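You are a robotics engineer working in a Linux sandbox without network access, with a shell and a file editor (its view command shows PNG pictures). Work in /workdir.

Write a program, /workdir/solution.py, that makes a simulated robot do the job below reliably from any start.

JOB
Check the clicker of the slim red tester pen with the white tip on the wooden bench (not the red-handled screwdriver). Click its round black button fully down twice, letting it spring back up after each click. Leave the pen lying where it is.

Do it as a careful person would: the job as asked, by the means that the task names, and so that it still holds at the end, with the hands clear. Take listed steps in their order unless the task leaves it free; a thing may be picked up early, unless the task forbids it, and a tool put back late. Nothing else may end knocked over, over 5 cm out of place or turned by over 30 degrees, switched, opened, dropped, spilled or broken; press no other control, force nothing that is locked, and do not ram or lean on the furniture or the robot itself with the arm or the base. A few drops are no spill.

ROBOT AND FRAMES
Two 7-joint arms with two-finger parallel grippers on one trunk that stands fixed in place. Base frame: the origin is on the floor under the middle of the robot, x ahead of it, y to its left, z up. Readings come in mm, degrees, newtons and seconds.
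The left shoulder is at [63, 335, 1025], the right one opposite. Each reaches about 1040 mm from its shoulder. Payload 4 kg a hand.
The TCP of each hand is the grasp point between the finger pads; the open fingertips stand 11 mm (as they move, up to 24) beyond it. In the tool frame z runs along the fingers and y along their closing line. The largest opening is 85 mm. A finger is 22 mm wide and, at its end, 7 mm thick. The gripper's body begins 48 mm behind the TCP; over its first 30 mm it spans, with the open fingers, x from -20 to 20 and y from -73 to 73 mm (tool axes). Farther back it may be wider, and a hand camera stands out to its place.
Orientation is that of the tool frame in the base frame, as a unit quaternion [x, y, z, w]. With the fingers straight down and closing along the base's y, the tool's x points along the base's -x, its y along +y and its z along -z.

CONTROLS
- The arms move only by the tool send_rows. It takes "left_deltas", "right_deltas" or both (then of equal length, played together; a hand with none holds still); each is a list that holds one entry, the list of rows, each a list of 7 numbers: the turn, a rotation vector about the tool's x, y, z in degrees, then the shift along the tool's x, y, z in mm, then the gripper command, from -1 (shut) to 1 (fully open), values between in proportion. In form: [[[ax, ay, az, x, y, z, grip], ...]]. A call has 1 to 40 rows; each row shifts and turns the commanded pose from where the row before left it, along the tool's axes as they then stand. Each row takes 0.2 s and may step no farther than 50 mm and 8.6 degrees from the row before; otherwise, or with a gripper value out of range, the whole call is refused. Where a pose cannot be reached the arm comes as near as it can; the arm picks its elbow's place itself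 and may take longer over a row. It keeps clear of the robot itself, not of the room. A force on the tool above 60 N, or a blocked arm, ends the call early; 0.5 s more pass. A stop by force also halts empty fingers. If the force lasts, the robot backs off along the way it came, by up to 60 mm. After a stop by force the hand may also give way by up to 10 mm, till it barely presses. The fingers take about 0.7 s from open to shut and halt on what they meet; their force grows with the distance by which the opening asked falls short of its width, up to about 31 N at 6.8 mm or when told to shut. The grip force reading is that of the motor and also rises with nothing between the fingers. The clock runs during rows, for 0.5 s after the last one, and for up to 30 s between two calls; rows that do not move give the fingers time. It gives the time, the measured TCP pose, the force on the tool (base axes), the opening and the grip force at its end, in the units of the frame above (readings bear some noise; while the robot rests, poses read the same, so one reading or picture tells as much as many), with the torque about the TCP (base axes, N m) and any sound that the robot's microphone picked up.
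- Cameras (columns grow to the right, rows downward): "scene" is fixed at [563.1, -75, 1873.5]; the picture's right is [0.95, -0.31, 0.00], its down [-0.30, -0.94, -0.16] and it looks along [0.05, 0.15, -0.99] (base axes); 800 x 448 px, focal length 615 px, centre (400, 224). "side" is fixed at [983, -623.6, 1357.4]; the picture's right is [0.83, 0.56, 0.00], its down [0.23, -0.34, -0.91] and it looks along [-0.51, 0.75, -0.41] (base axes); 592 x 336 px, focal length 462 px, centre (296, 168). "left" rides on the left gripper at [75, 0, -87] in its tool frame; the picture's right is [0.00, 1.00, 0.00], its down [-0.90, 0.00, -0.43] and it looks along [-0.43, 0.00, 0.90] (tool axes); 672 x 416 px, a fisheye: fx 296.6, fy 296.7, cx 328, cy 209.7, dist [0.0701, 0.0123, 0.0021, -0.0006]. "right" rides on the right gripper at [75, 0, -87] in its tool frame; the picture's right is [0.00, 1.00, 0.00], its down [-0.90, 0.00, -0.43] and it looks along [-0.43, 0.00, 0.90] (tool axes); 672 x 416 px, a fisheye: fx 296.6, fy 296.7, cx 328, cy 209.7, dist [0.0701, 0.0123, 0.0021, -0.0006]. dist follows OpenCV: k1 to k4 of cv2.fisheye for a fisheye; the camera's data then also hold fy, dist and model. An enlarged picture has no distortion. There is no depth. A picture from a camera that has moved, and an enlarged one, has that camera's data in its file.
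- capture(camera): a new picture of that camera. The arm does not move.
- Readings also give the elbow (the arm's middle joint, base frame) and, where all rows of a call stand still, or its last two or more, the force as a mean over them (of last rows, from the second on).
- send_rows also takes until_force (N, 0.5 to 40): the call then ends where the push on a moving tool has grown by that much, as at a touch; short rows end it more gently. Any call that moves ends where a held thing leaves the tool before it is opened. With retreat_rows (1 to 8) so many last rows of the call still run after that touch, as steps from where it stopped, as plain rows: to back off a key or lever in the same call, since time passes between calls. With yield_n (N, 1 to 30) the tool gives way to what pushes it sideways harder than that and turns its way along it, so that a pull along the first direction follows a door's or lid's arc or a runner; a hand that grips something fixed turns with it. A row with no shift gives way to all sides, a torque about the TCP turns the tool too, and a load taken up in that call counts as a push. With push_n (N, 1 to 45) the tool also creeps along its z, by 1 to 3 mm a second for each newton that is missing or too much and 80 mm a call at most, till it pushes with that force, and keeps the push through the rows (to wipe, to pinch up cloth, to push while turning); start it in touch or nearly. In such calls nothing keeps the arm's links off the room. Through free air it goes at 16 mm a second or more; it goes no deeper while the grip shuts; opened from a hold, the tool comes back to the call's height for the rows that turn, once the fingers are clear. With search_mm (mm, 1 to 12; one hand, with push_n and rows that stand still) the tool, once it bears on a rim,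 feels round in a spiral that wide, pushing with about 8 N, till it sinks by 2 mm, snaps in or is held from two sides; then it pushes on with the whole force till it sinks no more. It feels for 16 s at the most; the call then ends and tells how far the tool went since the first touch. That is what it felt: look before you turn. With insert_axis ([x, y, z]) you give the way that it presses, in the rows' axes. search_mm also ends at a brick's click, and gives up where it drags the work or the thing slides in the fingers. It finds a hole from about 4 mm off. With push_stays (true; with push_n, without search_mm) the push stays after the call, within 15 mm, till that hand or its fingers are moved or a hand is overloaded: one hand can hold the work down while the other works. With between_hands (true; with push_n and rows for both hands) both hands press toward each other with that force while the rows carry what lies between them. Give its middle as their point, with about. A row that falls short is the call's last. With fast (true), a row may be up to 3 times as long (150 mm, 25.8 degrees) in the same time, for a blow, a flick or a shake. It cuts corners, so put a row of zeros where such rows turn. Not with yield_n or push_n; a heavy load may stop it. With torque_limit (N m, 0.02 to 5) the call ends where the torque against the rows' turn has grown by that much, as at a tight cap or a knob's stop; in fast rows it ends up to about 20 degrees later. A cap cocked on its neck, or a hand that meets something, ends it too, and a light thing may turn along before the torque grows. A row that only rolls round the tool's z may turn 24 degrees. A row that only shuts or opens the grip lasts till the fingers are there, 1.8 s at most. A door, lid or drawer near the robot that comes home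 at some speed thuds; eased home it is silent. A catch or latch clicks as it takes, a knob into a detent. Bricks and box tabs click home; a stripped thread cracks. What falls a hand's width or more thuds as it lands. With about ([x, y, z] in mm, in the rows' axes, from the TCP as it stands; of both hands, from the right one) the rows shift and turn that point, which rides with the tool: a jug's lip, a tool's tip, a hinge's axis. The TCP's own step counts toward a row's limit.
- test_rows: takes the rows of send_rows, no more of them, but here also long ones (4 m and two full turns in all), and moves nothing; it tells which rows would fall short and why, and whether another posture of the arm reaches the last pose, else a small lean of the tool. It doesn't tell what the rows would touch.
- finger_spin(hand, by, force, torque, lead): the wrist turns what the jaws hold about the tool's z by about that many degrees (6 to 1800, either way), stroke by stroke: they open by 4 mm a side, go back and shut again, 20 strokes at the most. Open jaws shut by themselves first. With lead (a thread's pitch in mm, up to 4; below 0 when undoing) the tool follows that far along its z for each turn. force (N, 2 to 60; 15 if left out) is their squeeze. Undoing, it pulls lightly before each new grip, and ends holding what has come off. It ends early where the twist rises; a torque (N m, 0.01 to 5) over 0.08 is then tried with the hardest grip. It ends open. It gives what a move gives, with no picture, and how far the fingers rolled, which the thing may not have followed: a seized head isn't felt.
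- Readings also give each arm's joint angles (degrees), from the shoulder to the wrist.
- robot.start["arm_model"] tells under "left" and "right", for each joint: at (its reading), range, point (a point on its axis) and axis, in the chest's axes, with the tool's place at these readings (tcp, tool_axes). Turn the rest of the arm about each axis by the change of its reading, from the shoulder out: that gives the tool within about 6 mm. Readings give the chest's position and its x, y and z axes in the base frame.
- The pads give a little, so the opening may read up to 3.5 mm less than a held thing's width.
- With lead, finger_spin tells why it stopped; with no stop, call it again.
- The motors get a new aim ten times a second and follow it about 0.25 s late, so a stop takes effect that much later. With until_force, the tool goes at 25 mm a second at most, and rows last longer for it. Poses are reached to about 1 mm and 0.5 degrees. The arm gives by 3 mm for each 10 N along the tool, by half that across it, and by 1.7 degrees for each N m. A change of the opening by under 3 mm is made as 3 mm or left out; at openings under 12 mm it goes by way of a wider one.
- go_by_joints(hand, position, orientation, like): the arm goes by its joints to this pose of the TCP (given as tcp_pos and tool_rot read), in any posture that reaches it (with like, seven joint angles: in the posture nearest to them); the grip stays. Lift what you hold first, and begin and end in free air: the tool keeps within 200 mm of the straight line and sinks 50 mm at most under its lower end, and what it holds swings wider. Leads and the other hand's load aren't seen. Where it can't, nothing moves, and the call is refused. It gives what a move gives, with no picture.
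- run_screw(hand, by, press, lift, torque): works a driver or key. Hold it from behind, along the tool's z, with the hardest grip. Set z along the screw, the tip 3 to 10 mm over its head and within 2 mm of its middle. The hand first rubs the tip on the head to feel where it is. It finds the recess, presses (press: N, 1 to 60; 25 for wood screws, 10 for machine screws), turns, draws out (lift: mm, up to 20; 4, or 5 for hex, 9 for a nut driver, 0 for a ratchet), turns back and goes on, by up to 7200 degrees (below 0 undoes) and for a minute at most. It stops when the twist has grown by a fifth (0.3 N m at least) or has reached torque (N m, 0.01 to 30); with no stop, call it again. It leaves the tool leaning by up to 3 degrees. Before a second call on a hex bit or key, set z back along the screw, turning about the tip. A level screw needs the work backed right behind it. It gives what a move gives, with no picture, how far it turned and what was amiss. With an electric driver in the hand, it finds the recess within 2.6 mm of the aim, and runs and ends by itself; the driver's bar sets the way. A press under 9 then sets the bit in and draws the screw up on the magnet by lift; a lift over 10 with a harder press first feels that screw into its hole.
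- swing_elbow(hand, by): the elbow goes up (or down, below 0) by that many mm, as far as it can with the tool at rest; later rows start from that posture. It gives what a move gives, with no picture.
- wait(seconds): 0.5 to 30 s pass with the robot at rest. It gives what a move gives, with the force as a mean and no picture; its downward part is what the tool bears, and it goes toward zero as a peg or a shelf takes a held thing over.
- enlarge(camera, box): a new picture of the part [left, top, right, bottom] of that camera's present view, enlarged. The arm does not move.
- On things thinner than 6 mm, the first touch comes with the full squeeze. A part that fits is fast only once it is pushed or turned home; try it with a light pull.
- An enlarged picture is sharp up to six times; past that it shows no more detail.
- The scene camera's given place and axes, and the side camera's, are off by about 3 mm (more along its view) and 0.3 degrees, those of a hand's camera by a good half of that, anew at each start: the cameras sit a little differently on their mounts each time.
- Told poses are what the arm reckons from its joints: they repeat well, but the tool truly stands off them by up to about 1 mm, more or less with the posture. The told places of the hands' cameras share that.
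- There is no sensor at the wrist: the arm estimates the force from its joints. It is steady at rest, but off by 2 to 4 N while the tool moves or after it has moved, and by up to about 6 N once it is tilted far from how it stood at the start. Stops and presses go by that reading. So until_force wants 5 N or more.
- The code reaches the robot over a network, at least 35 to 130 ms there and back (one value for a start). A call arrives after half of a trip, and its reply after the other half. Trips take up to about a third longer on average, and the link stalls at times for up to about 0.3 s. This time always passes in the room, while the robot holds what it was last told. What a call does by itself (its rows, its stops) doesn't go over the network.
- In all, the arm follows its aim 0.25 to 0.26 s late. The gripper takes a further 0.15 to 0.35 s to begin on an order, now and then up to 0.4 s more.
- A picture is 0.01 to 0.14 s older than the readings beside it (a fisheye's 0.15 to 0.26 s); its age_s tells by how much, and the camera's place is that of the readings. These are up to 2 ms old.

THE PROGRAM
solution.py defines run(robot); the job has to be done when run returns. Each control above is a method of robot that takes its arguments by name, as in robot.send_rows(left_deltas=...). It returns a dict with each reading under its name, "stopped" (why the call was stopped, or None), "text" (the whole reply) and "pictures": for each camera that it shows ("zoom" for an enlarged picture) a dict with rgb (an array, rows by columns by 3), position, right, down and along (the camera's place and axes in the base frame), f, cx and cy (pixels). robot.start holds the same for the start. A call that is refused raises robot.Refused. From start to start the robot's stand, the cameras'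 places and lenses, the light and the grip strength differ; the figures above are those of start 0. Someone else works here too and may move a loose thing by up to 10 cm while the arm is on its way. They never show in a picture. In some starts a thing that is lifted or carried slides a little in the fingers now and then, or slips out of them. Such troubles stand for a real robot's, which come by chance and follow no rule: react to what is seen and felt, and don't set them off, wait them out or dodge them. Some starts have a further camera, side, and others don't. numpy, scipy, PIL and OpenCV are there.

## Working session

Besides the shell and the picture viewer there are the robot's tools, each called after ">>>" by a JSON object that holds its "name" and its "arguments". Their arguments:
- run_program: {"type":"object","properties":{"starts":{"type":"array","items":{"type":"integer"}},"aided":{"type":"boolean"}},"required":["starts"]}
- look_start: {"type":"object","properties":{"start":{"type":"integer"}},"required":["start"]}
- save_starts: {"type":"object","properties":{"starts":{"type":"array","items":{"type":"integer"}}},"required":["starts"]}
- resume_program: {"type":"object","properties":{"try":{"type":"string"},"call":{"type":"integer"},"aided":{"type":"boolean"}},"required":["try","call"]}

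Start 0 reads:
clock: 0.0
left_tcp_pos: [344.2, 152.1, 1176.4]
left_tool_rot: [-0.001, 1.0, 0.0, 0.0]
left_contact_force: [0.0, 0.0, 0.0]
left_ft_torque: [0.0, 0.0, 0.0]
left_width: 85.3
left_grasp_force: 0.1
left_joint angles: [32.3, 3.2, 0.6, 79.3, 0.0, 97.5, 148.2]
left_elbow: [83.1, 322.1, 1445.1]
right_tcp_pos: [396.6, -233.5, 1124.9]
right_tool_rot: [0.001, 1.0, 0.001, 0.0]
right_contact_force: [0.0, 0.0, 0.0]
right_ft_torque: [0.0, 0.0, 0.0]
right_width: 85.3
right_grasp_force: 0.1
right_joint angles: [128.7, -24.7, 83.7, 88.5, 24.5, 93.9, 136.1]
right_elbow: [174.9, -456.1, 1410.1]
chest position: [-0.0, 0.0, 1024.6]
chest axes: [[1.0, 0.0, 0.0], [0.0, 1.0, 0.0], [0.0, 0.0, 1.0]]
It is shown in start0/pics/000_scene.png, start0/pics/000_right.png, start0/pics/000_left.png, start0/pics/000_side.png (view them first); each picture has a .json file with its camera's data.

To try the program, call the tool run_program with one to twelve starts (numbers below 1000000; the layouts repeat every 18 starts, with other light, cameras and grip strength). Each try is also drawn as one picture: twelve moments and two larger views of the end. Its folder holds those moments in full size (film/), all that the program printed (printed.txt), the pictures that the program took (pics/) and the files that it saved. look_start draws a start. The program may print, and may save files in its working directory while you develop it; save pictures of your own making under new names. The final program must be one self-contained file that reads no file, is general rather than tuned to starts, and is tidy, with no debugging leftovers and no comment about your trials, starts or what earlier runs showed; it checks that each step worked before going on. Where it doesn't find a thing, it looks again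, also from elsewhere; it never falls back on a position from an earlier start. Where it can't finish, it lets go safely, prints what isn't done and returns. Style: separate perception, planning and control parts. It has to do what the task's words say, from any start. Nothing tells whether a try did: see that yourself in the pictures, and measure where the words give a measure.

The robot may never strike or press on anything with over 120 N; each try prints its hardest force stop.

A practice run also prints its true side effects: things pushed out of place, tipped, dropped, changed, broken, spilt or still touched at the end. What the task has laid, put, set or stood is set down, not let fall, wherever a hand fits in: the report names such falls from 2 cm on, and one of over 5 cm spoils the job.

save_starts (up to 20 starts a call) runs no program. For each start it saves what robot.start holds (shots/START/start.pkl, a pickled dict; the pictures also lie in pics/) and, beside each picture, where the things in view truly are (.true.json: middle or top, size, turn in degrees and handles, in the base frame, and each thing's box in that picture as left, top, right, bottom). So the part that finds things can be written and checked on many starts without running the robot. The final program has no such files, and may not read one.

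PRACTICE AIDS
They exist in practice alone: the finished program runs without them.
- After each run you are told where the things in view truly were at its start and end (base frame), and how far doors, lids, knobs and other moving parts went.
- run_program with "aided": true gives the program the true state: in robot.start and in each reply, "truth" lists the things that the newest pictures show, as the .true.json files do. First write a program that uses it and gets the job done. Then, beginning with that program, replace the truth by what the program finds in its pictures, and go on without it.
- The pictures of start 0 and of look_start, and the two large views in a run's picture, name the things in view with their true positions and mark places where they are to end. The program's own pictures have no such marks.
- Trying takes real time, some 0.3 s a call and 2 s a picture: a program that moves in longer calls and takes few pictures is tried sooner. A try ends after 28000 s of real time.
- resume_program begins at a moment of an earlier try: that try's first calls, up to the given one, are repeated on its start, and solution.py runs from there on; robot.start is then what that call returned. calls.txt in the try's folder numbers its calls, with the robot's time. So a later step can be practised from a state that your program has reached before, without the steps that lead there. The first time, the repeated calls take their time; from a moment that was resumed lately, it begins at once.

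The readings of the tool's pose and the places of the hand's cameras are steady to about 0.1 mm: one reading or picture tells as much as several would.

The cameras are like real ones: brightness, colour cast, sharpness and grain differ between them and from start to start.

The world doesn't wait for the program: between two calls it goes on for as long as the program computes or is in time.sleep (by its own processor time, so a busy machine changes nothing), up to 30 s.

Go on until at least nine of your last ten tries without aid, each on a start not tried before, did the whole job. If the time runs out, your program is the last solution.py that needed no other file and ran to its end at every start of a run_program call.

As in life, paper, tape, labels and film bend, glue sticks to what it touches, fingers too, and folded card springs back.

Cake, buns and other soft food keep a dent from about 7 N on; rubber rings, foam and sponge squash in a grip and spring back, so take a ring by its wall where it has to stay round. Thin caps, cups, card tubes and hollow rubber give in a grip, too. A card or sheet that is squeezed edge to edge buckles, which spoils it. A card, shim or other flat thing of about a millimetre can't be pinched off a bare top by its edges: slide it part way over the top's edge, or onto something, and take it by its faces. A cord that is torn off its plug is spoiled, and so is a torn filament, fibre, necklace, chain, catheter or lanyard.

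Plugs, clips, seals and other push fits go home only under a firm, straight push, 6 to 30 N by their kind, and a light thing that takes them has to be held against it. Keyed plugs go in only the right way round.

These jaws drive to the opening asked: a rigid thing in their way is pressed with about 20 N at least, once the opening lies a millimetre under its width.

```bash
cd /workdir; ls -laR . | head -50; cat start0/pics/*.json
```

```text
.:
total 16
drwxr-xr-x  4 agent agent 4096 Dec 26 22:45 .
drwxr-xr-x 22 root  root  4096 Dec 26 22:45 ..
drwxr-xr-x  2 agent agent 4096 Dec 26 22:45 pics
drwxr-xr-x  3 agent agent 4096 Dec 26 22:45 start0

./pics:
total 8
drwxr-xr-x 2 agent agent 4096 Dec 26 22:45 .
drwxr-xr-x 4 agent agent 4096 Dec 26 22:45 ..

./start0:
total 12
drwxr-xr-x 3 agent agent 4096 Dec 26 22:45 .
drwxr-xr-x 4 agent agent 4096 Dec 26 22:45 ..
drwxr-xr-x 2 agent agent 4096 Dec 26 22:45 pics

./start0/pics:
total 1724
drwxr-xr-x 2 agent agent   4096 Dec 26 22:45 .
drwxr-xr-x 3 agent agent   4096 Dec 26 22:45 ..
-rw-r--r-- 1 agent agent    269 Jan  1  1970 000_left.json
-rw-r--r-- 1 agent agent 339768 Jan  1  1970 000_left.png
-rw-r--r-- 1 agent agent    270 Jan  1  1970 000_right.json
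-rw-r--r-- 1 agent agent 409638 Jan  1  1970 000_right.png
-rw-r--r-- 1 agent agent    196 Jan  1  1970 000_scene.json
-rw-r--r-- 1 agent agent 625413 Jan  1  1970 000_scene.png
-rw-r--r-- 1 agent agent    196 Jan  1  1970 000_side.json
-rw-r--r-- 1 agent agent 357571 Jan  1  1970 000_side.png
{"position": [269.6, 152.7, 1262.2], "right": [-0.0003, 1.0, 0.002], "down": [0.9022, -0.0005, 0.4313], "along": [0.4313, 0.0019, -0.9022], "f": 296.6, "cx": 328.0, "cy": 209.7, "fy": 296.7, "dist": [0.0701, 0.0123, 0.0021, -0.0006], "model": "fisheye", "age_s": 0.182}{"position": [321.4, -233.0, 1212.9], "right": [0.0024, 1.0, 0.0039], "down": [0.9025, -0.0038, 0.4306], "along": [0.4306, 0.0025, -0.9025], "f": 296.6, "cx": 328.0, "cy": 209.7, "fy": 296.7, "dist": [0.0701, 0.0123, 0.0021, -0.0006], "model": "fisheye", "age_s": 0.202}{"position": [563.1, -75.0, 1873.5], "right": [0.9522, -0.3055, 0.0], "down": [-0.3017, -0.9406, -0.1559], "along": [0.0476, 0.1484, -0.9878], "f": 615.4, "cx": 400.0, "cy": 224.0, "age_s": 0.105}{"position": [983.0, -623.6, 1357.4], "right": [0.8287, 0.5597, 0.0], "down": [0.2316, -0.3429, -0.9104], "along": [-0.5095, 0.7545, -0.4138], "f": 461.6, "cx": 296.0, "cy": 168.0, "age_s": 0.087}
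```

View /workdir/start0/pics/000_scene.png

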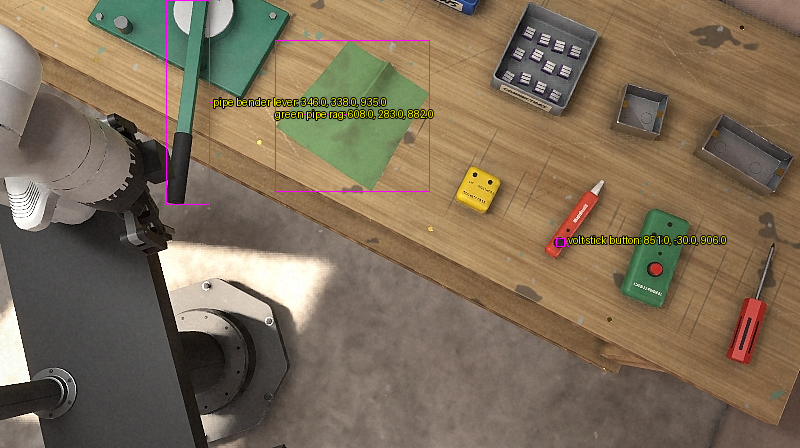

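View /workdir/start0/pics/000_right.png

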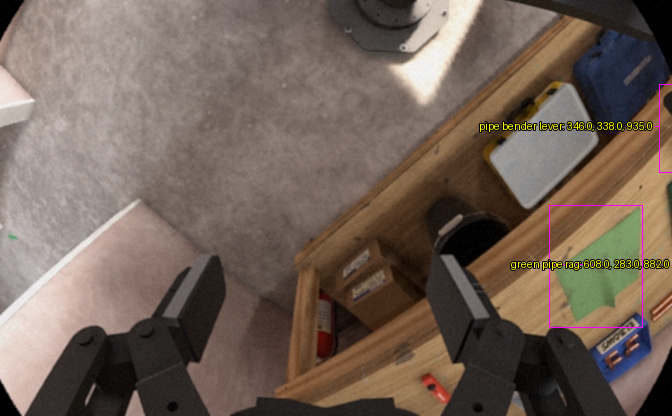

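View /workdir/start0/pics/000_left.png

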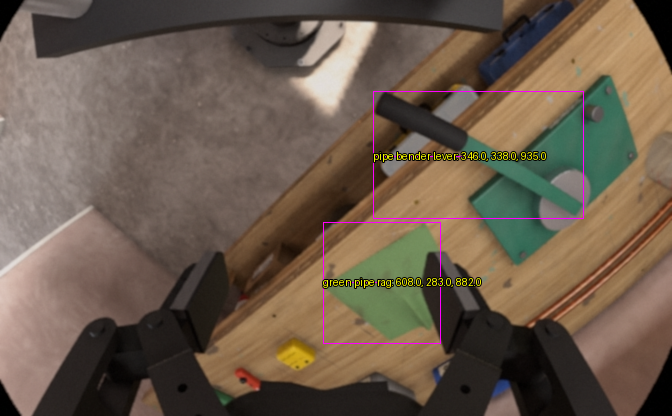

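View /workdir/start0/pics/000_side.png

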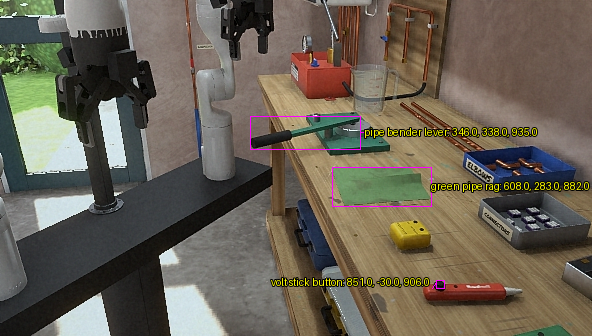

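>>> {"name": "save_starts", "arguments": {"starts": [0,1,2,3,4,5,6,7,8,9,10,11,12,13,14,15,16,17]}}

```text
shots/0: start.pkl, pics/000_scene.true.json, pics/000_right.true.json, pics/000_left.true.json, pics/000_side.true.json
shots/1: start.pkl, pics/000_scene.true.json, pics/000_right.true.json, pics/000_left.true.json, pics/000_side.true.json
shots/2: start.pkl, pics/000_scene.true.json, pics/000_right.true.json, pics/000_left.true.json, pics/000_side.true.json
shots/3: start.pkl, pics/000_scene.true.json, pics/000_right.true.json, pics/000_left.true.json, pics/000_side.true.json
shots/4: start.pkl, pics/000_scene.true.json, pics/000_right.true.json, pics/000_left.true.json, pics/000_side.true.json
shots/5: start.pkl, pics/000_scene.true.json, pics/000_right.true.json, pics/000_left.true.json, pics/000_side.true.json
shots/6: start.pkl, pics/000_scene.true.json, pics/000_right.true.json, pics/000_left.true.json, pics/000_side.true.json
shots/7: start.pkl, pics/000_scene.true.json, pics/000_right.true.json, pics/000_left.true.json, pics/000_side.true.json
shots/8: start.pkl, pics/000_scene.true.json, pics/000_right.true.json, pics/000_left.true.json, pics/000_side.true.json
shots/9: start.pkl, pics/000_scene.true.json, pics/000_right.true.json, pics/000_left.true.json, pics/000_side.true.json
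shots/10: start.pkl, pics/000_scene.true.json, pics/000_right.true.json, pics/000_left.true.json, pics/000_side.true.json
shots/11: start.pkl, pics/000_scene.true.json, pics/000_right.true.json, pics/000_left.true.json, pics/000_side.true.json
shots/12: start.pkl, pics/000_scene.true.json, pics/000_right.true.json, pics/000_left.true.json, pics/000_side.true.json
shots/13: start.pkl, pics/000_scene.true.json, pics/000_right.true.json, pics/000_left.true.json, pics/000_side.true.json
shots/14: start.pkl, pics/000_scene.true.json, pics/000_right.true.json, pics/000_left.true.json, pics/000_side.true.json
shots/15: start.pkl, pics/000_scene.true.json, pics/000_right.true.json, pics/000_left.true.json, pics/000_side.true.json
shots/16: start.pkl, pics/000_scene.true.json, pics/000_right.true.json, pics/000_left.true.json, pics/000_side.true.json
shots/17: start.pkl, pics/000_scene.true.json, pics/000_right.true.json, pics/000_left.true.json, pics/000_side.true.json
```

```bash
cd /workdir; ls shots/0 shots/0/pics; cat shots/0/pics/000_scene.true.json; python3 -c "
import pickle,json
import numpy as np
s=pickle.load(open('shots/0/start.pkl','rb'))
for k,v in s.items():
    if k=='pictures':
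        for c,p in v.items(): print(c,{a:(b if a!='rgb' else b.shape) for a,b in p.items()})
    else: print(k,repr(v))
for i in range(18):
    s=pickle.load(open(f'shots/{i}/start.pkl','rb'))
    t=json.load(open(f'shots/{i}/pics/000_scene.true.json'))
    print(i,list(s['pictures']),s['pictures']['scene']['position'],s['pictures']['scene']['rgb'].shape,s['left_tcp_pos'],s['right_tcp_pos'],s['chest position'])
    print('    ',t)
"; nproc; python3 -c "import cv2,scipy,numpy;print(cv2.__version__,scipy.__version__,numpy.__version__)"; pip list 2>/dev/null
```

```text
shots/0:
pics
start.pkl

shots/0/pics:
000_left.json
000_left.png
000_left.true.json
000_right.json
000_right.png
000_right.true.json
000_scene.json
000_scene.png
000_scene.true.json
000_side.json
000_side.png
000_side.true.json
{"time_s": 0.0, "things": [{"name": "volt stick button", "centre": [851.0, -30.0, 906.0], "handles": [[851.0, -30.0, 909.0]], "moves": "slides", "axis": [0.0, 0.0, -1.0], "now": -0.0, "shut_open": [0.0, 4.0], "box": [556, 238, 564, 246]}, {"name": "pipe bender lever", "centre": [346.0, 338.0, 935.0], "handles": [[315.0, 261.0, 936.0]], "moves": "turns", "axis": [0.0, 0.0, 1.0], "pivot": [417.0, 516.0, 880.0], "now": 0.0, "shut_open": [0.0, 100.0], "box": [166, 0, 209, 204]}, {"name": "green pipe rag", "centre": [608.0, 283.0, 882.0], "corners": [[736.0, 277.0, 881.0], [634.0, 411.0, 881.0], [471.0, 301.0, 881.0], [592.0, 146.0, 881.0]], "top_z": 903.0, "own_corners": [[471.0, 301.0, 881.0], [592.0, 146.0, 881.0], [736.0, 277.0, 881.0], [634.0, 411.0, 881.0]], "lies_open": 0.96, "box": [275, 40, 429, 191]}]}stopped None
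text 'clock: 0.0\nleft_tcp_pos: [344.2, 152.1, 1176.4]\nleft_tool_rot: [-0.001, 1.0, 0.0, 0.0]\nleft_contact_force: [0.0, 0.0, 0.0]\nleft_ft_torque: [0.0, 0.0, 0.0]\nleft_width: 85.3\nleft_grasp_force: 0.1\nleft_joint angles: [32.3, 3.2, 0.6, 79.3, 0.0, 97.5, 148.2]\nleft_elbow: [83.1, 322.1, 1445.1]\nright_tcp_pos: [396.6, -233.5, 1124.9]\nright_tool_rot: [0.001, 1.0, 0.001, 0.0]\nright_contact_force: [0.0, 0.0, 0.0]\nright_ft_torque: [0.0, 0.0, 0.0]\nright_width: 85.3\nright_grasp_force: 0.1\nright_joint angles: [128.7, -24.7, 83.7, 88.5, 24.5, 93.9, 136.1]\nright_elbow: [174.9, -456.1, 1410.1]\nchest position: [-0.0, 0.0, 1024.6]\nchest axes: [[1.0, 0.0, 0.0], [0.0, 1.0, 0.0], [0.0, 0.0, 1.0]]'
clock 0.0
left_tcp_pos [344.2, 152.1, 1176.4]
left_tool_rot [-0.001, 1.0, 0.0, 0.0]
left_contact_force [0.0, 0.0, 0.0]
left_ft_torque [0.0, 0.0, 0.0]
left_width 85.3
left_grasp_force 0.1
left_joint angles [32.3, 3.2, 0.6, 79.3, 0.0, 97.5, 148.2]
left_elbow [83.1, 322.1, 1445.1]
right_tcp_pos [396.6, -233.5, 1124.9]
right_tool_rot [0.001, 1.0, 0.001, 0.0]
right_contact_force [0.0, 0.0, 0.0]
right_ft_torque [0.0, 0.0, 0.0]
right_width 85.3
right_grasp_force 0.1
right_joint angles [128.7, -24.7, 83.7, 88.5, 24.5, 93.9, 136.1]
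right_elbow [174.9, -456.1, 1410.1]
chest position [-0.0, 0.0, 1024.6]
chest axes [[1.0, 0.0, 0.0], [0.0, 1.0, 0.0], [0.0, 0.0, 1.0]]
scene {'position': array([ 563.1,  -75. , 1873.5]), 'right': array([ 0.9522, -0.3055,  0.    ]), 'down': array([-0.3017, -0.9406, -0.1559]), 'along': array([ 0.0476,  0.1484, -0.9878]), 'f': 615.4, 'cx': 400.0, 'cy': 224.0, 'age_s': 0.105, 'rgb': (448, 800, 3)}
right {'position': array([ 321.4, -233. , 1212.9]), 'right': array([0.0024, 1.    , 0.0039]), 'down': array([ 0.9025, -0.0038,  0.4306]), 'along': array([ 0.4306,  0.0025, -0.9025]), 'f': 296.6, 'cx': 328.0, 'cy': 209.7, 'fy': 296.7, 'dist': array([ 0.0701,  0.0123,  0.0021, -0.0006]), 'model': 'fisheye', 'age_s': 0.202, 'rgb': (416, 672, 3)}
left {'position': array([ 269.6,  152.7, 1262.2]), 'right': array([-3.e-04,  1.e+00,  2.e-03]), 'down': array([ 9.022e-01, -5.000e-04,  4.313e-01]), 'along': array([ 0.4313,  0.0019, -0.9022]), 'f': 296.6, 'cx': 328.0, 'cy': 209.7, 'fy': 296.7, 'dist': array([ 0.0701,  0.0123,  0.0021, -0.0006]), 'model': 'fisheye', 'age_s': 0.182, 'rgb': (416, 672, 3)}
side {'position': array([ 983. , -623.6, 1357.4]), 'right': array([0.8287, 0.5597, 0.    ]), 'down': array([ 0.2316, -0.3429, -0.9104]), 'along': array([-0.5095,  0.7545, -0.4138]), 'f': 461.6, 'cx': 296.0, 'cy': 168.0, 'age_s': 0.087, 'rgb': (336, 592, 3)}
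arm_model {'left': {'at': [32.33, 3.19, 0.56, 79.29, 0.0, 97.51, 148.17], 'range': [[-175.0, 175.0], [-126.0, 126.0], [-175.0, 175.0], [2.0, 145.0], [-175.0, 175.0], [-117.0, 117.0], [-175.0, 175.0]], 'point': [[60.0, 330.0, -128.4], [62.9, 334.5, 0.0], [76.2, 333.7, 210.1], [82.7, 322.0, 420.1], [255.0, 207.7, 447.4], [344.2, 152.3, 461.2], [344.2, 152.2, 293.8]], 'axis': [[0.0, 0.0, -1.0], [0.5348, 0.845, 0.0], [0.0471, -0.0298, 0.9984], [0.5266, 0.8501, 0.0005], [0.8428, -0.5221, 0.1309], [0.5266, 0.8501, 0.0006], [0.0005, 0.0004, -1.0]], 'slides': [False, False, False, False, False, False, False], 'tcp': [344.3, 152.2, 151.7], 'tool_axes': [[-1.0, -0.0009, -0.0005], [-0.0009, 1.0, 0.0004], [0.0005, 0.0004, -1.0]]}, 'right': {'at': [128.7, -24.67, 83.68, 88.49, 24.46, 93.92, 136.08], 'range': [[-175.0, 175.0], [-126.0, 126.0], [-175.0, 175.0], [2.0, 145.0], [-175.0, 175.0], [-117.0, 117.0], [-175.0, 175.0]], 'point': [[60.0, -330.0, -128.4], [64.2, -326.6, 0.0], [124.1, -391.2, 191.2], [174.8, -455.7, 385.0], [320.7, -307.7, 402.2], [396.8, -234.4, 409.6], [396.7, -233.8, 242.1]], 'axis': [[0.0, 0.0, 1.0], [-0.7805, -0.6252, 0.0], [-0.261, 0.3258, -0.9087], [-0.6506, 0.6361, 0.4149], [-0.7198, -0.6907, -0.0698], [-0.6925, 0.7214, 0.0021], [0.0003, -0.0026, 1.0]], 'slides': [False, False, False, False, False, False, False], 'tcp': [396.6, -233.4, 100.1], 'tool_axes': [[-1.0, 0.0017, 0.0003], [0.0017, 1.0, 0.0026], [-0.0003, 0.0026, -1.0]]}}
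0 ['scene', 'right', 'left', 'side'] [ 563.1  -75.  1873.5] (448, 800, 3) [344.2, 152.1, 1176.4] [396.6, -233.5, 1124.9] [-0.0, 0.0, 1024.6]
     {'time_s': 0.0, 'things': [{'name': 'volt stick button', 'centre': [851.0, -30.0, 906.0], 'handles': [[851.0, -30.0, 909.0]], 'moves': 'slides', 'axis': [0.0, 0.0, -1.0], 'now': -0.0, 'shut_open': [0.0, 4.0], 'box': [556, 238, 564, 246]}, {'name': 'pipe bender lever', 'centre': [346.0, 338.0, 935.0], 'handles': [[315.0, 261.0, 936.0]], 'moves': 'turns', 'axis': [0.0, 0.0, 1.0], 'pivot': [417.0, 516.0, 880.0], 'now': 0.0, 'shut_open': [0.0, 100.0], 'box': [166, 0, 209, 204]}, {'name': 'green pipe rag', 'centre': [608.0, 283.0, 882.0], 'corners': [[736.0, 277.0, 881.0], [634.0, 411.0, 881.0], [471.0, 301.0, 881.0], [592.0, 146.0, 881.0]], 'top_z': 903.0, 'own_corners': [[471.0, 301.0, 881.0], [592.0, 146.0, 881.0], [736.0, 277.0, 881.0], [634.0, 411.0, 881.0]], 'lies_open': 0.96, 'box': [275, 40, 429, 191]}]}
1 ['scene', 'right', 'left', 'side'] [ 763.8  -64.4 2163.3] (448, 800, 3) [420.8, 186.8, 1121.1] [415.7, -196.9, 1109.5] [0.1, -0.1, 1024.7]
     {'time_s': 0.0, 'things': [{'name': 'volt stick button', 'centre': [816.0, -65.0, 906.0], 'handles': [[816.0, -65.0, 909.0]], 'moves': 'slides', 'axis': [0.0, 0.0, -1.0], 'now': -0.0, 'shut_open': [0.0, 4.0], 'box': [408, 347, 414, 353]}, {'name': 'pipe bender lever', 'centre': [311.0, 302.0, 935.0], 'handles': [[280.0, 225.0, 936.0]], 'moves': 'turns', 'axis': [0.0, 0.0, 1.0], 'pivot': [382.0, 481.0, 880.0], 'now': 0.0, 'shut_open': [0.0, 100.0], 'box': [404, 46, 567, 66]}, {'name': 'green pipe rag', 'centre': [573.0, 248.0, 882.0], 'corners': [[700.0, 242.0, 881.0], [599.0, 376.0, 881.0], [436.0, 265.0, 881.0], [557.0, 111.0, 881.0]], 'top_z': 903.0, 'own_corners': [[436.0, 265.0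, 881.0], [557.0, 111.0, 881.0], [700.0, 242.0, 881.0], [599.0, 376.0, 881.0]], 'lies_open': 0.96, 'box': [435, 123, 554, 237]}, {'name': 'socket tester', 'centre': [721.0, 57.0, 886.0], 'size': [56.0, 62.0, 51.0], 'yaw': -45.0, 'tilt': 0, 'foot_top_z': [860.0, 911.0], 'box': [428, 265, 463, 299]}]}
2 ['scene', 'right', 'left', 'side'] [ 803.3   13.9 1775.9] (448, 800, 3) [421.6, 184.3, 1098.4] [435.4, -147.7, 1115.8] [-0.1, -0.2, 1024.8]
     {'time_s': 0.0, 'things': [{'name': 'volt stick button', 'centre': [816.0, 5.0, 906.0], 'handles': [[816.0, 5.0, 909.0]], 'moves': 'slides', 'axis': [0.0, 0.0, -1.0], 'now': -0.0, 'shut_open': [0.0, 4.0], 'box': [386, 384, 395, 393]}, {'name': 'pipe bender lever', 'centre': [311.0, 373.0, 935.0], 'handles': [[280.0, 296.0, 936.0]], 'moves': 'turns', 'axis': [0.0, 0.0, 1.0], 'pivot': [382.0, 552.0, 880.0], 'now': 0.0, 'shut_open': [0.0, 100.0], 'box': [589, 20, 771, 97]}, {'name': 'green pipe rag', 'centre': [573.0, 318.0, 882.0], 'corners': [[700.0, 313.0, 881.0], [599.0, 446.0, 881.0], [436.0, 336.0, 881.0], [557.0, 181.0, 881.0]], 'top_z': 903.0, 'own_corners': [[436.0, 336.0, 881.0], [557.0, 181.0, 881.0], [700.0, 313.0, 881.0], [599.0, 446.0, 881.0]], 'lies_open': 0.96, 'box': [509, 135, 687, 306]}, {'name': 'socket tester', 'centre': [721.0, 127.0, 886.0], 'size': [56.0, 62.0, 51.0], 'yaw': -45.0, 'tilt': 0, 'foot_top_z': [860.0, 911.0], 'box': [450, 292, 505, 347]}]}
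3 ['scene', 'right', 'left', 'side'] [ 763.7 -178.2 1820.1] (448, 800, 3) [353.4, 127.9, 1159.7] [331.9, -177.1, 1192.5] [0.0, 0.1, 1024.9]
     {'time_s': 0.0, 'things': [{'name': 'volt stick button', 'centre': [851.0, -30.0, 906.0], 'handles': [[851.0, -30.0, 909.0]], 'moves': 'slides', 'axis': [0.0, 0.0, -1.0], 'now': -0.0, 'shut_open': [0.0, 4.0], 'box': [499, 402, 507, 409]}, {'name': 'pipe bender lever', 'centre': [346.0, 338.0, 935.0], 'handles': [[315.0, 261.0, 936.0]], 'moves': 'turns', 'axis': [0.0, 0.0, 1.0], 'pivot': [417.0, 516.0, 880.0], 'now': 0.0, 'shut_open': [0.0, 100.0], 'box': [450, 57, 623, 90]}, {'name': 'green pipe rag', 'centre': [608.0, 283.0, 882.0], 'corners': [[736.0, 278.0, 881.0], [634.0, 411.0, 881.0], [471.0, 301.0, 881.0], [592.0, 146.0, 881.0]], 'top_z': 903.0, 'own_corners': [[471.0, 301.0, 881.0], [592.0, 146.0, 881.0], [736.0, 278.0, 881.0], [634.0, 411.0, 881.0]], 'lies_open': 0.96, 'box': [503, 145, 628, 261]}]}
4 ['scene', 'right', 'left', 'side'] [ 702.3  -49.7 1823.6] (448, 800, 3) [432.4, 156.8, 1096.0] [387.2, -248.3, 1168.7] [0.0, -0.1, 1024.8]
     {'time_s': 0.0, 'things': [{'name': 'volt stick button', 'centre': [816.0, -65.0, 906.0], 'handles': [[816.0, -65.0, 909.0]], 'moves': 'slides', 'axis': [0.0, 0.0, -1.0], 'now': -0.0, 'shut_open': [0.0, 4.0]}, {'name': 'pipe bender lever', 'centre': [311.0, 302.0, 935.0], 'handles': [[280.0, 225.0, 936.0]], 'moves': 'turns', 'axis': [0.0, 0.0, 1.0], 'pivot': [382.0, 481.0, 880.0], 'now': 0.0, 'shut_open': [0.0, 100.0], 'box': [437, 106, 583, 131]}, {'name': 'green pipe rag', 'centre': [573.0, 247.0, 882.0], 'corners': [[700.0, 242.0, 881.0], [599.0, 376.0, 881.0], [436.0, 265.0, 881.0], [557.0, 110.0, 881.0]], 'top_z': 903.0, 'own_corners': [[436.0, 265.0, 881.0], [557.0, 110.0, 881.0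], [700.0, 242.0, 881.0], [599.0, 376.0, 881.0]], 'lies_open': 0.96, 'box': [449, 176, 560, 283]}, {'name': 'socket tester', 'centre': [721.0, 57.0, 886.0], 'size': [56.0, 62.0, 51.0], 'yaw': -45.0, 'tilt': 0, 'foot_top_z': [860.0, 911.0], 'box': [433, 299, 467, 332]}]}
5 ['scene', 'right', 'left', 'side'] [ 766.1   31.1 1792.8] (448, 800, 3) [419.3, 188.0, 1144.0] [429.7, -165.7, 1126.1] [0.0, -0.1, 1024.9]
     {'time_s': 0.0, 'things': [{'name': 'volt stick button', 'centre': [816.0, 5.0, 906.0], 'handles': [[816.0, 5.0, 909.0]], 'moves': 'slides', 'axis': [0.0, 0.0, -1.0], 'now': -0.0, 'shut_open': [0.0, 4.0], 'box': [382, 379, 390, 387]}, {'name': 'pipe bender lever', 'centre': [311.0, 373.0, 935.0], 'handles': [[280.0, 296.0, 936.0]], 'moves': 'turns', 'axis': [0.0, 0.0, 1.0], 'pivot': [382.0, 552.0, 880.0], 'now': 0.0, 'shut_open': [0.0, 100.0], 'box': [567, 33, 731, 89]}, {'name': 'green pipe rag', 'centre': [573.0, 318.0, 882.0], 'corners': [[700.0, 313.0, 881.0], [599.0, 446.0, 881.0], [436.0, 336.0, 881.0], [557.0, 181.0, 881.0]], 'top_z': 903.0, 'own_corners': [[436.0, 336.0, 881.0], [557.0, 181.0, 881.0], [700.0, 313.0, 881.0], [599.0, 446.0, 881.0]], 'lies_open': 0.96, 'box': [488, 132, 657, 294]}, {'name': 'socket tester', 'centre': [721.0, 127.0, 886.0], 'size': [56.0, 62.0, 51.0], 'yaw': -45.0, 'tilt': 0, 'foot_top_z': [860.0, 911.0], 'box': [438, 288, 489, 339]}]}
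6 ['scene', 'right', 'left', 'side'] [ 668.7    8.6 1848.6] (448, 800, 3) [427.0, 168.7, 1112.3] [334.0, -173.5, 1187.5] [0.2, -0.0, 1024.8]
     {'time_s': 0.0, 'things': [{'name': 'volt stick button', 'centre': [851.0, -30.0, 906.0], 'handles': [[851.0, -30.0, 909.0]], 'moves': 'slides', 'axis': [0.0, 0.0, -1.0], 'now': -0.0, 'shut_open': [0.0, 4.0]}, {'name': 'pipe bender lever', 'centre': [346.0, 338.0, 935.0], 'handles': [[315.0, 261.0, 936.0]], 'moves': 'turns', 'axis': [0.0, 0.0, 1.0], 'pivot': [417.0, 516.0, 880.0], 'now': 0.0, 'shut_open': [0.0, 100.0], 'box': [576, 236, 666, 321]}, {'name': 'green pipe rag', 'centre': [608.0, 283.0, 882.0], 'corners': [[736.0, 278.0, 881.0], [634.0, 411.0, 881.0], [471.0, 301.0, 881.0], [592.0, 146.0, 881.0]], 'top_z': 903.0, 'own_corners': [[471.0, 301.0, 881.0], [592.0, 146.0, 881.0], [736.0, 278.0, 881.0], [634.0, 411.0, 881.0]], 'lies_open': 0.96, 'box': [467, 289, 564, 389]}, {'name': 'socket tester', 'centre': [757.0, 92.0, 886.0], 'size': [56.0, 62.0, 51.0], 'yaw': -45.0, 'tilt': 0, 'foot_top_z': [860.0, 911.0], 'box': [399, 342, 429, 375]}]}
7 ['scene', 'right', 'left', 'side'] [ 5.4130e+02 -1.8000e+00  1.8349e+03] (448, 800, 3) [433.3, 154.2, 1101.2] [340.4, -158.5, 1179.4] [0.0, 0.1, 1024.7]
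     {'time_s': 0.0, 'things': [{'name': 'volt stick button', 'centre': [816.0, -65.0, 906.0], 'handles': [[816.0, -65.0, 909.0]], 'moves': 'slides', 'axis': [0.0, 0.0, -1.0], 'now': -0.0, 'shut_open': [0.0, 4.0], 'box': [245, 216, 254, 224]}, {'name': 'pipe bender lever', 'centre': [311.0, 302.0, 935.0], 'handles': [[280.0, 225.0, 936.0]], 'moves': 'turns', 'axis': [0.0, 0.0, 1.0], 'pivot': [382.0, 481.0, 880.0], 'now': 0.0, 'shut_open': [0.0, 100.0]}, {'name': 'green pipe rag', 'centre': [573.0, 247.0, 882.0], 'corners': [[700.0, 242.0, 881.0], [599.0, 376.0, 881.0], [436.0, 265.0, 881.0], [557.0, 110.0, 881.0]], 'top_z': 903.0, 'own_corners': [[436.0, 265.0, 881.0], [557.0, 110.0, 881.0], [700.0, 242.0, 881.0], [599.0, 376.0, 881.0]], 'lies_open': 0.96, 'box': [246, 390, 386, 448]}, {'name': 'socket tester', 'centre': [721.0, 57.0, 886.0], 'size': [56.0, 62.0, 51.0], 'yaw': -45.0, 'tilt': 0, 'foot_top_z': [860.0, 911.0], 'box': [253, 294, 303, 341]}]}
8 ['scene', 'right', 'left', 'side'] [ 892.8   18.7 2131.1] (448, 800, 3) [402.7, 222.3, 1133.0] [422.1, -182.3, 1123.8] [0.0, -0.0, 1024.8]
     {'time_s': 0.0, 'things': [{'name': 'volt stick button', 'centre': [816.0, 5.0, 906.0], 'handles': [[816.0, 5.0, 909.0]], 'moves': 'slides', 'axis': [0.0, 0.0, -1.0], 'now': -0.0, 'shut_open': [0.0, 4.0], 'box': [389, 345, 395, 351]}, {'name': 'pipe bender lever', 'centre': [311.0, 373.0, 935.0], 'handles': [[280.0, 296.0, 936.0]], 'moves': 'turns', 'axis': [0.0, 0.0, 1.0], 'pivot': [382.0, 552.0, 880.0], 'now': 0.0, 'shut_open': [0.0, 100.0], 'box': [545, 95, 662, 141]}, {'name': 'green pipe rag', 'centre': [573.0, 318.0, 882.0], 'corners': [[700.0, 313.0, 881.0], [599.0, 446.0, 881.0], [436.0, 336.0, 881.0], [557.0, 181.0, 881.0]], 'top_z': 903.0, 'own_corners': [[436.0, 336.0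, 881.0], [557.0, 181.0, 881.0], [700.0, 313.0, 881.0], [599.0, 446.0, 881.0]], 'lies_open': 0.96, 'box': [475, 168, 603, 290]}, {'name': 'socket tester', 'centre': [721.0, 127.0, 886.0], 'size': [56.0, 62.0, 51.0], 'yaw': -45.0, 'tilt': 0, 'foot_top_z': [860.0, 911.0], 'box': [434, 281, 472, 319]}]}
9 ['scene', 'right', 'left', 'side'] [ 819.3 -163.7 1790.2] (448, 800, 3) [441.3, 129.4, 1110.9] [338.5, -163.6, 1179.0] [-0.0, 0.1, 1024.8]
     {'time_s': 0.0, 'things': [{'name': 'volt stick button', 'centre': [851.0, -30.0, 906.0], 'handles': [[851.0, -30.0, 909.0]], 'moves': 'slides', 'axis': [0.0, 0.0, -1.0], 'now': -0.0, 'shut_open': [0.0, 4.0], 'box': [490, 401, 499, 410]}, {'name': 'pipe bender lever', 'centre': [346.0, 338.0, 935.0], 'handles': [[315.0, 261.0, 936.0]], 'moves': 'turns', 'axis': [0.0, 0.0, 1.0], 'pivot': [417.0, 516.0, 880.0], 'now': 0.0, 'shut_open': [0.0, 100.0], 'box': [506, 39, 687, 63]}, {'name': 'green pipe rag', 'centre': [608.0, 283.0, 882.0], 'corners': [[736.0, 278.0, 881.0], [634.0, 411.0, 881.0], [471.0, 301.0, 881.0], [592.0, 146.0, 881.0]], 'top_z': 903.0, 'own_corners': [[471.0, 301.0, 881.0], [592.0, 146.0, 881.0], [736.0, 278.0, 881.0], [634.0, 411.0, 881.0]], 'lies_open': 0.96, 'box': [523, 127, 673, 265]}, {'name': 'socket tester', 'centre': [757.0, 92.0, 886.0], 'size': [56.0, 62.0, 51.0], 'yaw': -45.0, 'tilt': 0, 'foot_top_z': [860.0, 911.0], 'box': [515, 294, 563, 340]}]}
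10 ['scene', 'right', 'left', 'side'] [ 776.6  -16.8 1805.7] (448, 800, 3) [420.5, 185.5, 1121.1] [390.0, -244.0, 1152.2] [-0.0, 0.0, 1024.7]
     {'time_s': 0.0, 'things': [{'name': 'volt stick button', 'centre': [816.0, -65.0, 906.0], 'handles': [[816.0, -65.0, 909.0]], 'moves': 'slides', 'axis': [0.0, 0.0, -1.0], 'now': -0.0, 'shut_open': [0.0, 4.0], 'box': [373, 382, 380, 389]}, {'name': 'pipe bender lever', 'centre': [311.0, 302.0, 935.0], 'handles': [[280.0, 225.0, 936.0]], 'moves': 'turns', 'axis': [0.0, 0.0, 1.0], 'pivot': [382.0, 481.0, 880.0], 'now': 0.0, 'shut_open': [0.0, 100.0], 'box': [496, 95, 644, 134]}, {'name': 'green pipe rag', 'centre': [573.0, 248.0, 882.0], 'corners': [[700.0, 242.0, 881.0], [599.0, 376.0, 881.0], [436.0, 265.0, 881.0], [557.0, 111.0, 881.0]], 'top_z': 903.0, 'own_corners': [[436.0, 265.0, 881.0], [557.0, 111.0, 881.0], [700.0, 242.0, 881.0], [599.0, 376.0, 881.0]], 'lies_open': 0.96, 'box': [456, 173, 594, 305]}, {'name': 'socket tester', 'centre': [721.0, 57.0, 886.0], 'size': [56.0, 62.0, 51.0], 'yaw': -45.0, 'tilt': 0, 'foot_top_z': [860.0, 911.0], 'box': [418, 304, 460, 346]}]}
11 ['scene', 'right', 'left', 'side'] [ 664.9  -35.  1827. ] (448, 800, 3) [337.1, 166.5, 1198.8] [429.0, -165.5, 1140.2] [0.0, -0.2, 1025.0]
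     {'time_s': 0.0, 'things': [{'name': 'volt stick button', 'centre': [816.0, 5.0, 906.0], 'handles': [[816.0, 5.0, 909.0]], 'moves': 'slides', 'axis': [0.0, 0.0, -1.0], 'now': -0.0, 'shut_open': [0.0, 4.0]}, {'name': 'pipe bender lever', 'centre': [311.0, 373.0, 935.0], 'handles': [[280.0, 296.0, 936.0]], 'moves': 'turns', 'axis': [0.0, 0.0, 1.0], 'pivot': [382.0, 552.0, 880.0], 'now': 0.0, 'shut_open': [0.0, 100.0], 'box': [495, 122, 637, 168]}, {'name': 'green pipe rag', 'centre': [573.0, 318.0, 882.0], 'corners': [[700.0, 313.0, 881.0], [599.0, 446.0, 881.0], [436.0, 336.0, 881.0], [557.0, 181.0, 881.0]], 'top_z': 903.0, 'own_corners': [[436.0, 336.0, 881.0], [557.0, 181.0, 881.0], [700.0, 313.0, 881.0], [599.0, 446.0, 881.0]], 'lies_open': 0.96, 'box': [483, 198, 592, 305]}]}
12 ['scene', 'right', 'left', 'side'] [ 713.8 -240.  1778.4] (448, 800, 3) [447.4, 106.6, 1115.7] [473.2, -267.1, 1089.9] [-0.1, 0.0, 1024.7]
     {'time_s': 0.0, 'things': [{'name': 'volt stick button', 'centre': [816.0, -65.0, 906.0], 'handles': [[816.0, -65.0, 909.0]], 'moves': 'slides', 'axis': [0.0, 0.0, -1.0], 'now': -0.0, 'shut_open': [0.0, 4.0], 'box': [493, 337, 502, 346]}, {'name': 'pipe bender lever', 'centre': [311.0, 302.0, 935.0], 'handles': [[280.0, 225.0, 936.0]], 'moves': 'turns', 'axis': [0.0, 0.0, 1.0], 'pivot': [382.0, 481.0, 880.0], 'now': 0.0, 'shut_open': [0.0, 100.0], 'box': [174, 0, 293, 115]}, {'name': 'green pipe rag', 'centre': [573.0, 247.0, 882.0], 'corners': [[700.0, 242.0, 881.0], [599.0, 376.0, 881.0], [436.0, 265.0, 881.0], [557.0, 110.0, 881.0]], 'top_z': 903.0, 'own_corners': [[436.0, 265.0, 881.0], [557.0, 110.0, 881.0], [700.0, 242.0, 881.0], [599.0, 376.0, 881.0]], 'lies_open': 0.96, 'box': [309, 66, 459, 199]}, {'name': 'socket tester', 'centre': [721.0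, 57.0, 886.0], 'size': [56.0, 62.0, 51.0], 'yaw': -45.0, 'tilt': 0, 'foot_top_z': [860.0, 911.0], 'box': [424, 225, 475, 274]}]}
13 ['scene', 'right', 'left', 'side'] [ 661.9 -115.8 1810.7] (448, 800, 3) [352.5, 131.1, 1173.3] [427.6, -170.5, 1099.0] [0.0, -0.0, 1024.8]
     {'time_s': 0.0, 'things': [{'name': 'volt stick button', 'centre': [816.0, 5.0, 906.0], 'handles': [[816.0, 5.0, 909.0]], 'moves': 'slides', 'axis': [0.0, 0.0, -1.0], 'now': -0.0, 'shut_open': [0.0, 4.0], 'box': [522, 347, 531, 355]}, {'name': 'pipe bender lever', 'centre': [311.0, 373.0, 935.0], 'handles': [[280.0, 296.0, 936.0]], 'moves': 'turns', 'axis': [0.0, 0.0, 1.0], 'pivot': [382.0, 552.0, 880.0], 'now': 0.0, 'shut_open': [0.0, 100.0], 'box': [224, 0, 340, 96]}, {'name': 'green pipe rag', 'centre': [573.0, 318.0, 882.0], 'corners': [[700.0, 313.0, 881.0], [599.0, 446.0, 881.0], [436.0, 336.0, 881.0], [557.0, 181.0, 881.0]], 'top_z': 903.0, 'own_corners': [[436.0, 336.0, 881.0], [557.0, 181.0, 881.0], [700.0, 313.0, 881.0], [599.0, 446.0, 881.0]], 'lies_open': 0.96, 'box': [356, 61, 504, 194]}]}
14 ['scene', 'right', 'left', 'side'] [ 853.8   -6.5 2145.9] (448, 800, 3) [414.5, 198.9, 1102.6] [406.4, -214.6, 1122.5] [-0.2, 0.0, 1025.0]
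     {'time_s': 0.0, 'things': [{'name': 'volt stick button', 'centre': [816.0, 5.0, 906.0], 'handles': [[816.0, 5.0, 909.0]], 'moves': 'slides', 'axis': [0.0, 0.0, -1.0], 'now': -0.0, 'shut_open': [0.0, 4.0]}, {'name': 'pipe bender lever', 'centre': [311.0, 373.0, 935.0], 'handles': [[280.0, 296.0, 936.0]], 'moves': 'turns', 'axis': [0.0, 0.0, 1.0], 'pivot': [382.0, 552.0, 880.0], 'now': 0.0, 'shut_open': [0.0, 100.0], 'box': [555, 86, 680, 144]}, {'name': 'green pipe rag', 'centre': [573.0, 318.0, 882.0], 'corners': [[700.0, 313.0, 881.0], [599.0, 446.0, 881.0], [436.0, 336.0, 881.0], [557.0, 181.0, 881.0]], 'top_z': 903.0, 'own_corners': [[436.0, 336.0, 881.0], [557.0, 181.0, 881.0], [700.0, 313.0, 881.0], [599.0, 446.0, 881.0]], 'lies_open': 0.96, 'box': [491, 168, 618, 290]}, {'name': 'socket tester', 'centre': [721.0, 127.0, 886.0], 'size': [56.0, 62.0, 51.0], 'yaw': -45.0, 'tilt': 0, 'foot_top_z': [860.0, 911.0], 'box': [448, 280, 486, 318]}]}
15 ['scene', 'right', 'left', 'side'] [ 815.7  -82.2 1783.9] (448, 800, 3) [405.5, 217.0, 1175.3] [347.7, -143.2, 1179.0] [0.1, -0.0, 1024.7]
     {'time_s': 0.0, 'things': [{'name': 'volt stick button', 'centre': [816.0, 5.0, 906.0], 'handles': [[816.0, 5.0, 909.0]], 'moves': 'slides', 'axis': [0.0, 0.0, -1.0], 'now': -0.0, 'shut_open': [0.0, 4.0], 'box': [451, 401, 459, 409]}, {'name': 'pipe bender lever', 'centre': [311.0, 373.0, 935.0], 'handles': [[280.0, 296.0, 936.0]], 'moves': 'turns', 'axis': [0.0, 0.0, 1.0], 'pivot': [382.0, 552.0, 880.0], 'now': 0.0, 'shut_open': [0.0, 100.0], 'box': [496, 62, 685, 100]}, {'name': 'green pipe rag', 'centre': [573.0, 318.0, 882.0], 'corners': [[700.0, 313.0, 881.0], [599.0, 446.0, 881.0], [436.0, 336.0, 881.0], [557.0, 181.0, 881.0]], 'top_z': 903.0, 'own_corners': [[436.0, 336.0,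 881.0], [557.0, 181.0, 881.0], [700.0, 313.0, 881.0], [599.0, 446.0, 881.0]], 'lies_open': 0.96, 'box': [508, 155, 655, 291]}, {'name': 'socket tester', 'centre': [721.0, 127.0, 886.0], 'size': [56.0, 62.0, 51.0], 'yaw': -45.0, 'tilt': 0, 'foot_top_z': [860.0, 911.0], 'box': [486, 305, 533, 351]}]}
16 ['scene', 'right', 'left', 'side'] [ 947.2  142.8 2107.1] (448, 800, 3) [332.8, 175.6, 1183.8] [421.7, -184.1, 1099.0] [0.0, 0.1, 1024.8]
     {'time_s': 0.0, 'things': [{'name': 'volt stick button', 'centre': [816.0, 5.0, 906.0], 'handles': [[816.0, 5.0, 909.0]], 'moves': 'slides', 'axis': [0.0, 0.0, -1.0], 'now': -0.0, 'shut_open': [0.0, 4.0], 'box': [340, 361, 346, 367]}, {'name': 'pipe bender lever', 'centre': [311.0, 373.0, 935.0], 'handles': [[280.0, 296.0, 936.0]], 'moves': 'turns', 'axis': [0.0, 0.0, 1.0], 'pivot': [382.0, 552.0, 880.0], 'now': 0.0, 'shut_open': [0.0, 100.0], 'box': [516, 127, 667, 224]}, {'name': 'green pipe rag', 'centre': [573.0, 318.0, 882.0], 'corners': [[700.0, 313.0, 881.0], [599.0, 446.0, 881.0], [436.0, 336.0, 881.0], [557.0, 181.0, 881.0]], 'top_z': 903.0, 'own_corners': [[436.0, 336.0, 881.0], [557.0, 181.0, 881.0], [700.0, 313.0, 881.0], [599.0, 446.0, 881.0]], 'lies_open': 0.96, 'box': [459, 226, 584, 345]}]}
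17 ['scene', 'right', 'left', 'side'] [ 740.2   15.3 1787.4] (448, 800, 3) [436.0, 146.1, 1095.9] [436.0, -146.6, 1104.3] [0.2, 0.1, 1025.0]
     {'time_s': 0.0, 'things': [{'name': 'volt stick button', 'centre': [816.0, 5.0, 906.0], 'handles': [[816.0, 5.0, 909.0]], 'moves': 'slides', 'axis': [0.0, 0.0, -1.0], 'now': -0.0, 'shut_open': [0.0, 4.0], 'box': [390, 366, 398, 374]}, {'name': 'pipe bender lever', 'centre': [311.0, 373.0, 935.0], 'handles': [[280.0, 296.0, 936.0]], 'moves': 'turns', 'axis': [0.0, 0.0, 1.0], 'pivot': [382.0, 552.0, 880.0], 'now': 0.0, 'shut_open': [0.0, 100.0], 'box': [554, 0, 755, 70]}, {'name': 'green pipe rag', 'centre': [573.0, 318.0, 882.0], 'corners': [[700.0, 313.0, 881.0], [599.0, 446.0, 881.0], [436.0, 336.0, 881.0], [557.0, 181.0, 881.0]], 'top_z': 903.0, 'own_corners': [[436.0, 336.0, 881.0], [557.0, 181.0, 881.0], [700.0, 313.0, 881.0], [599.0, 446.0, 881.0]], 'lies_open': 0.96, 'box': [500, 113, 673, 281]}, {'name': 'socket tester', 'centre': [721.0, 127.0, 886.0], 'size': [56.0, 62.0, 51.0], 'yaw': -45.0, 'tilt': 0, 'foot_top_z': [860.0, 911.0], 'box': [447, 274, 500, 326]}]}
2
4.12.0 1.16.1 2.3.5
```

```bash
cd /workdir; mkdir -p dev; python3 -c "
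import pickle,numpy as np
from PIL import Image,ImageDraw
for cam in ['scene','side']:
  for part in range(2):
    W,H=(640,358) if cam=='scene' else (592,336)
    im=Image.new('RGB',(W*3,H*3))
    for k in range(9):
        i=part*9+k
        s=pickle.load(open(f'shots/{i}/start.pkl','rb'))
        a=Image.fromarray(s['pictures'][cam]['rgb']).resize((W,H))
        ImageDraw.Draw(a).text((5,5),str(i),fill=(255,255,0))
        im.paste(a,(k%3*W,k//3*H))
    im.save(f'dev/{cam}{part}.png')
"
```

```text
(no output)
```

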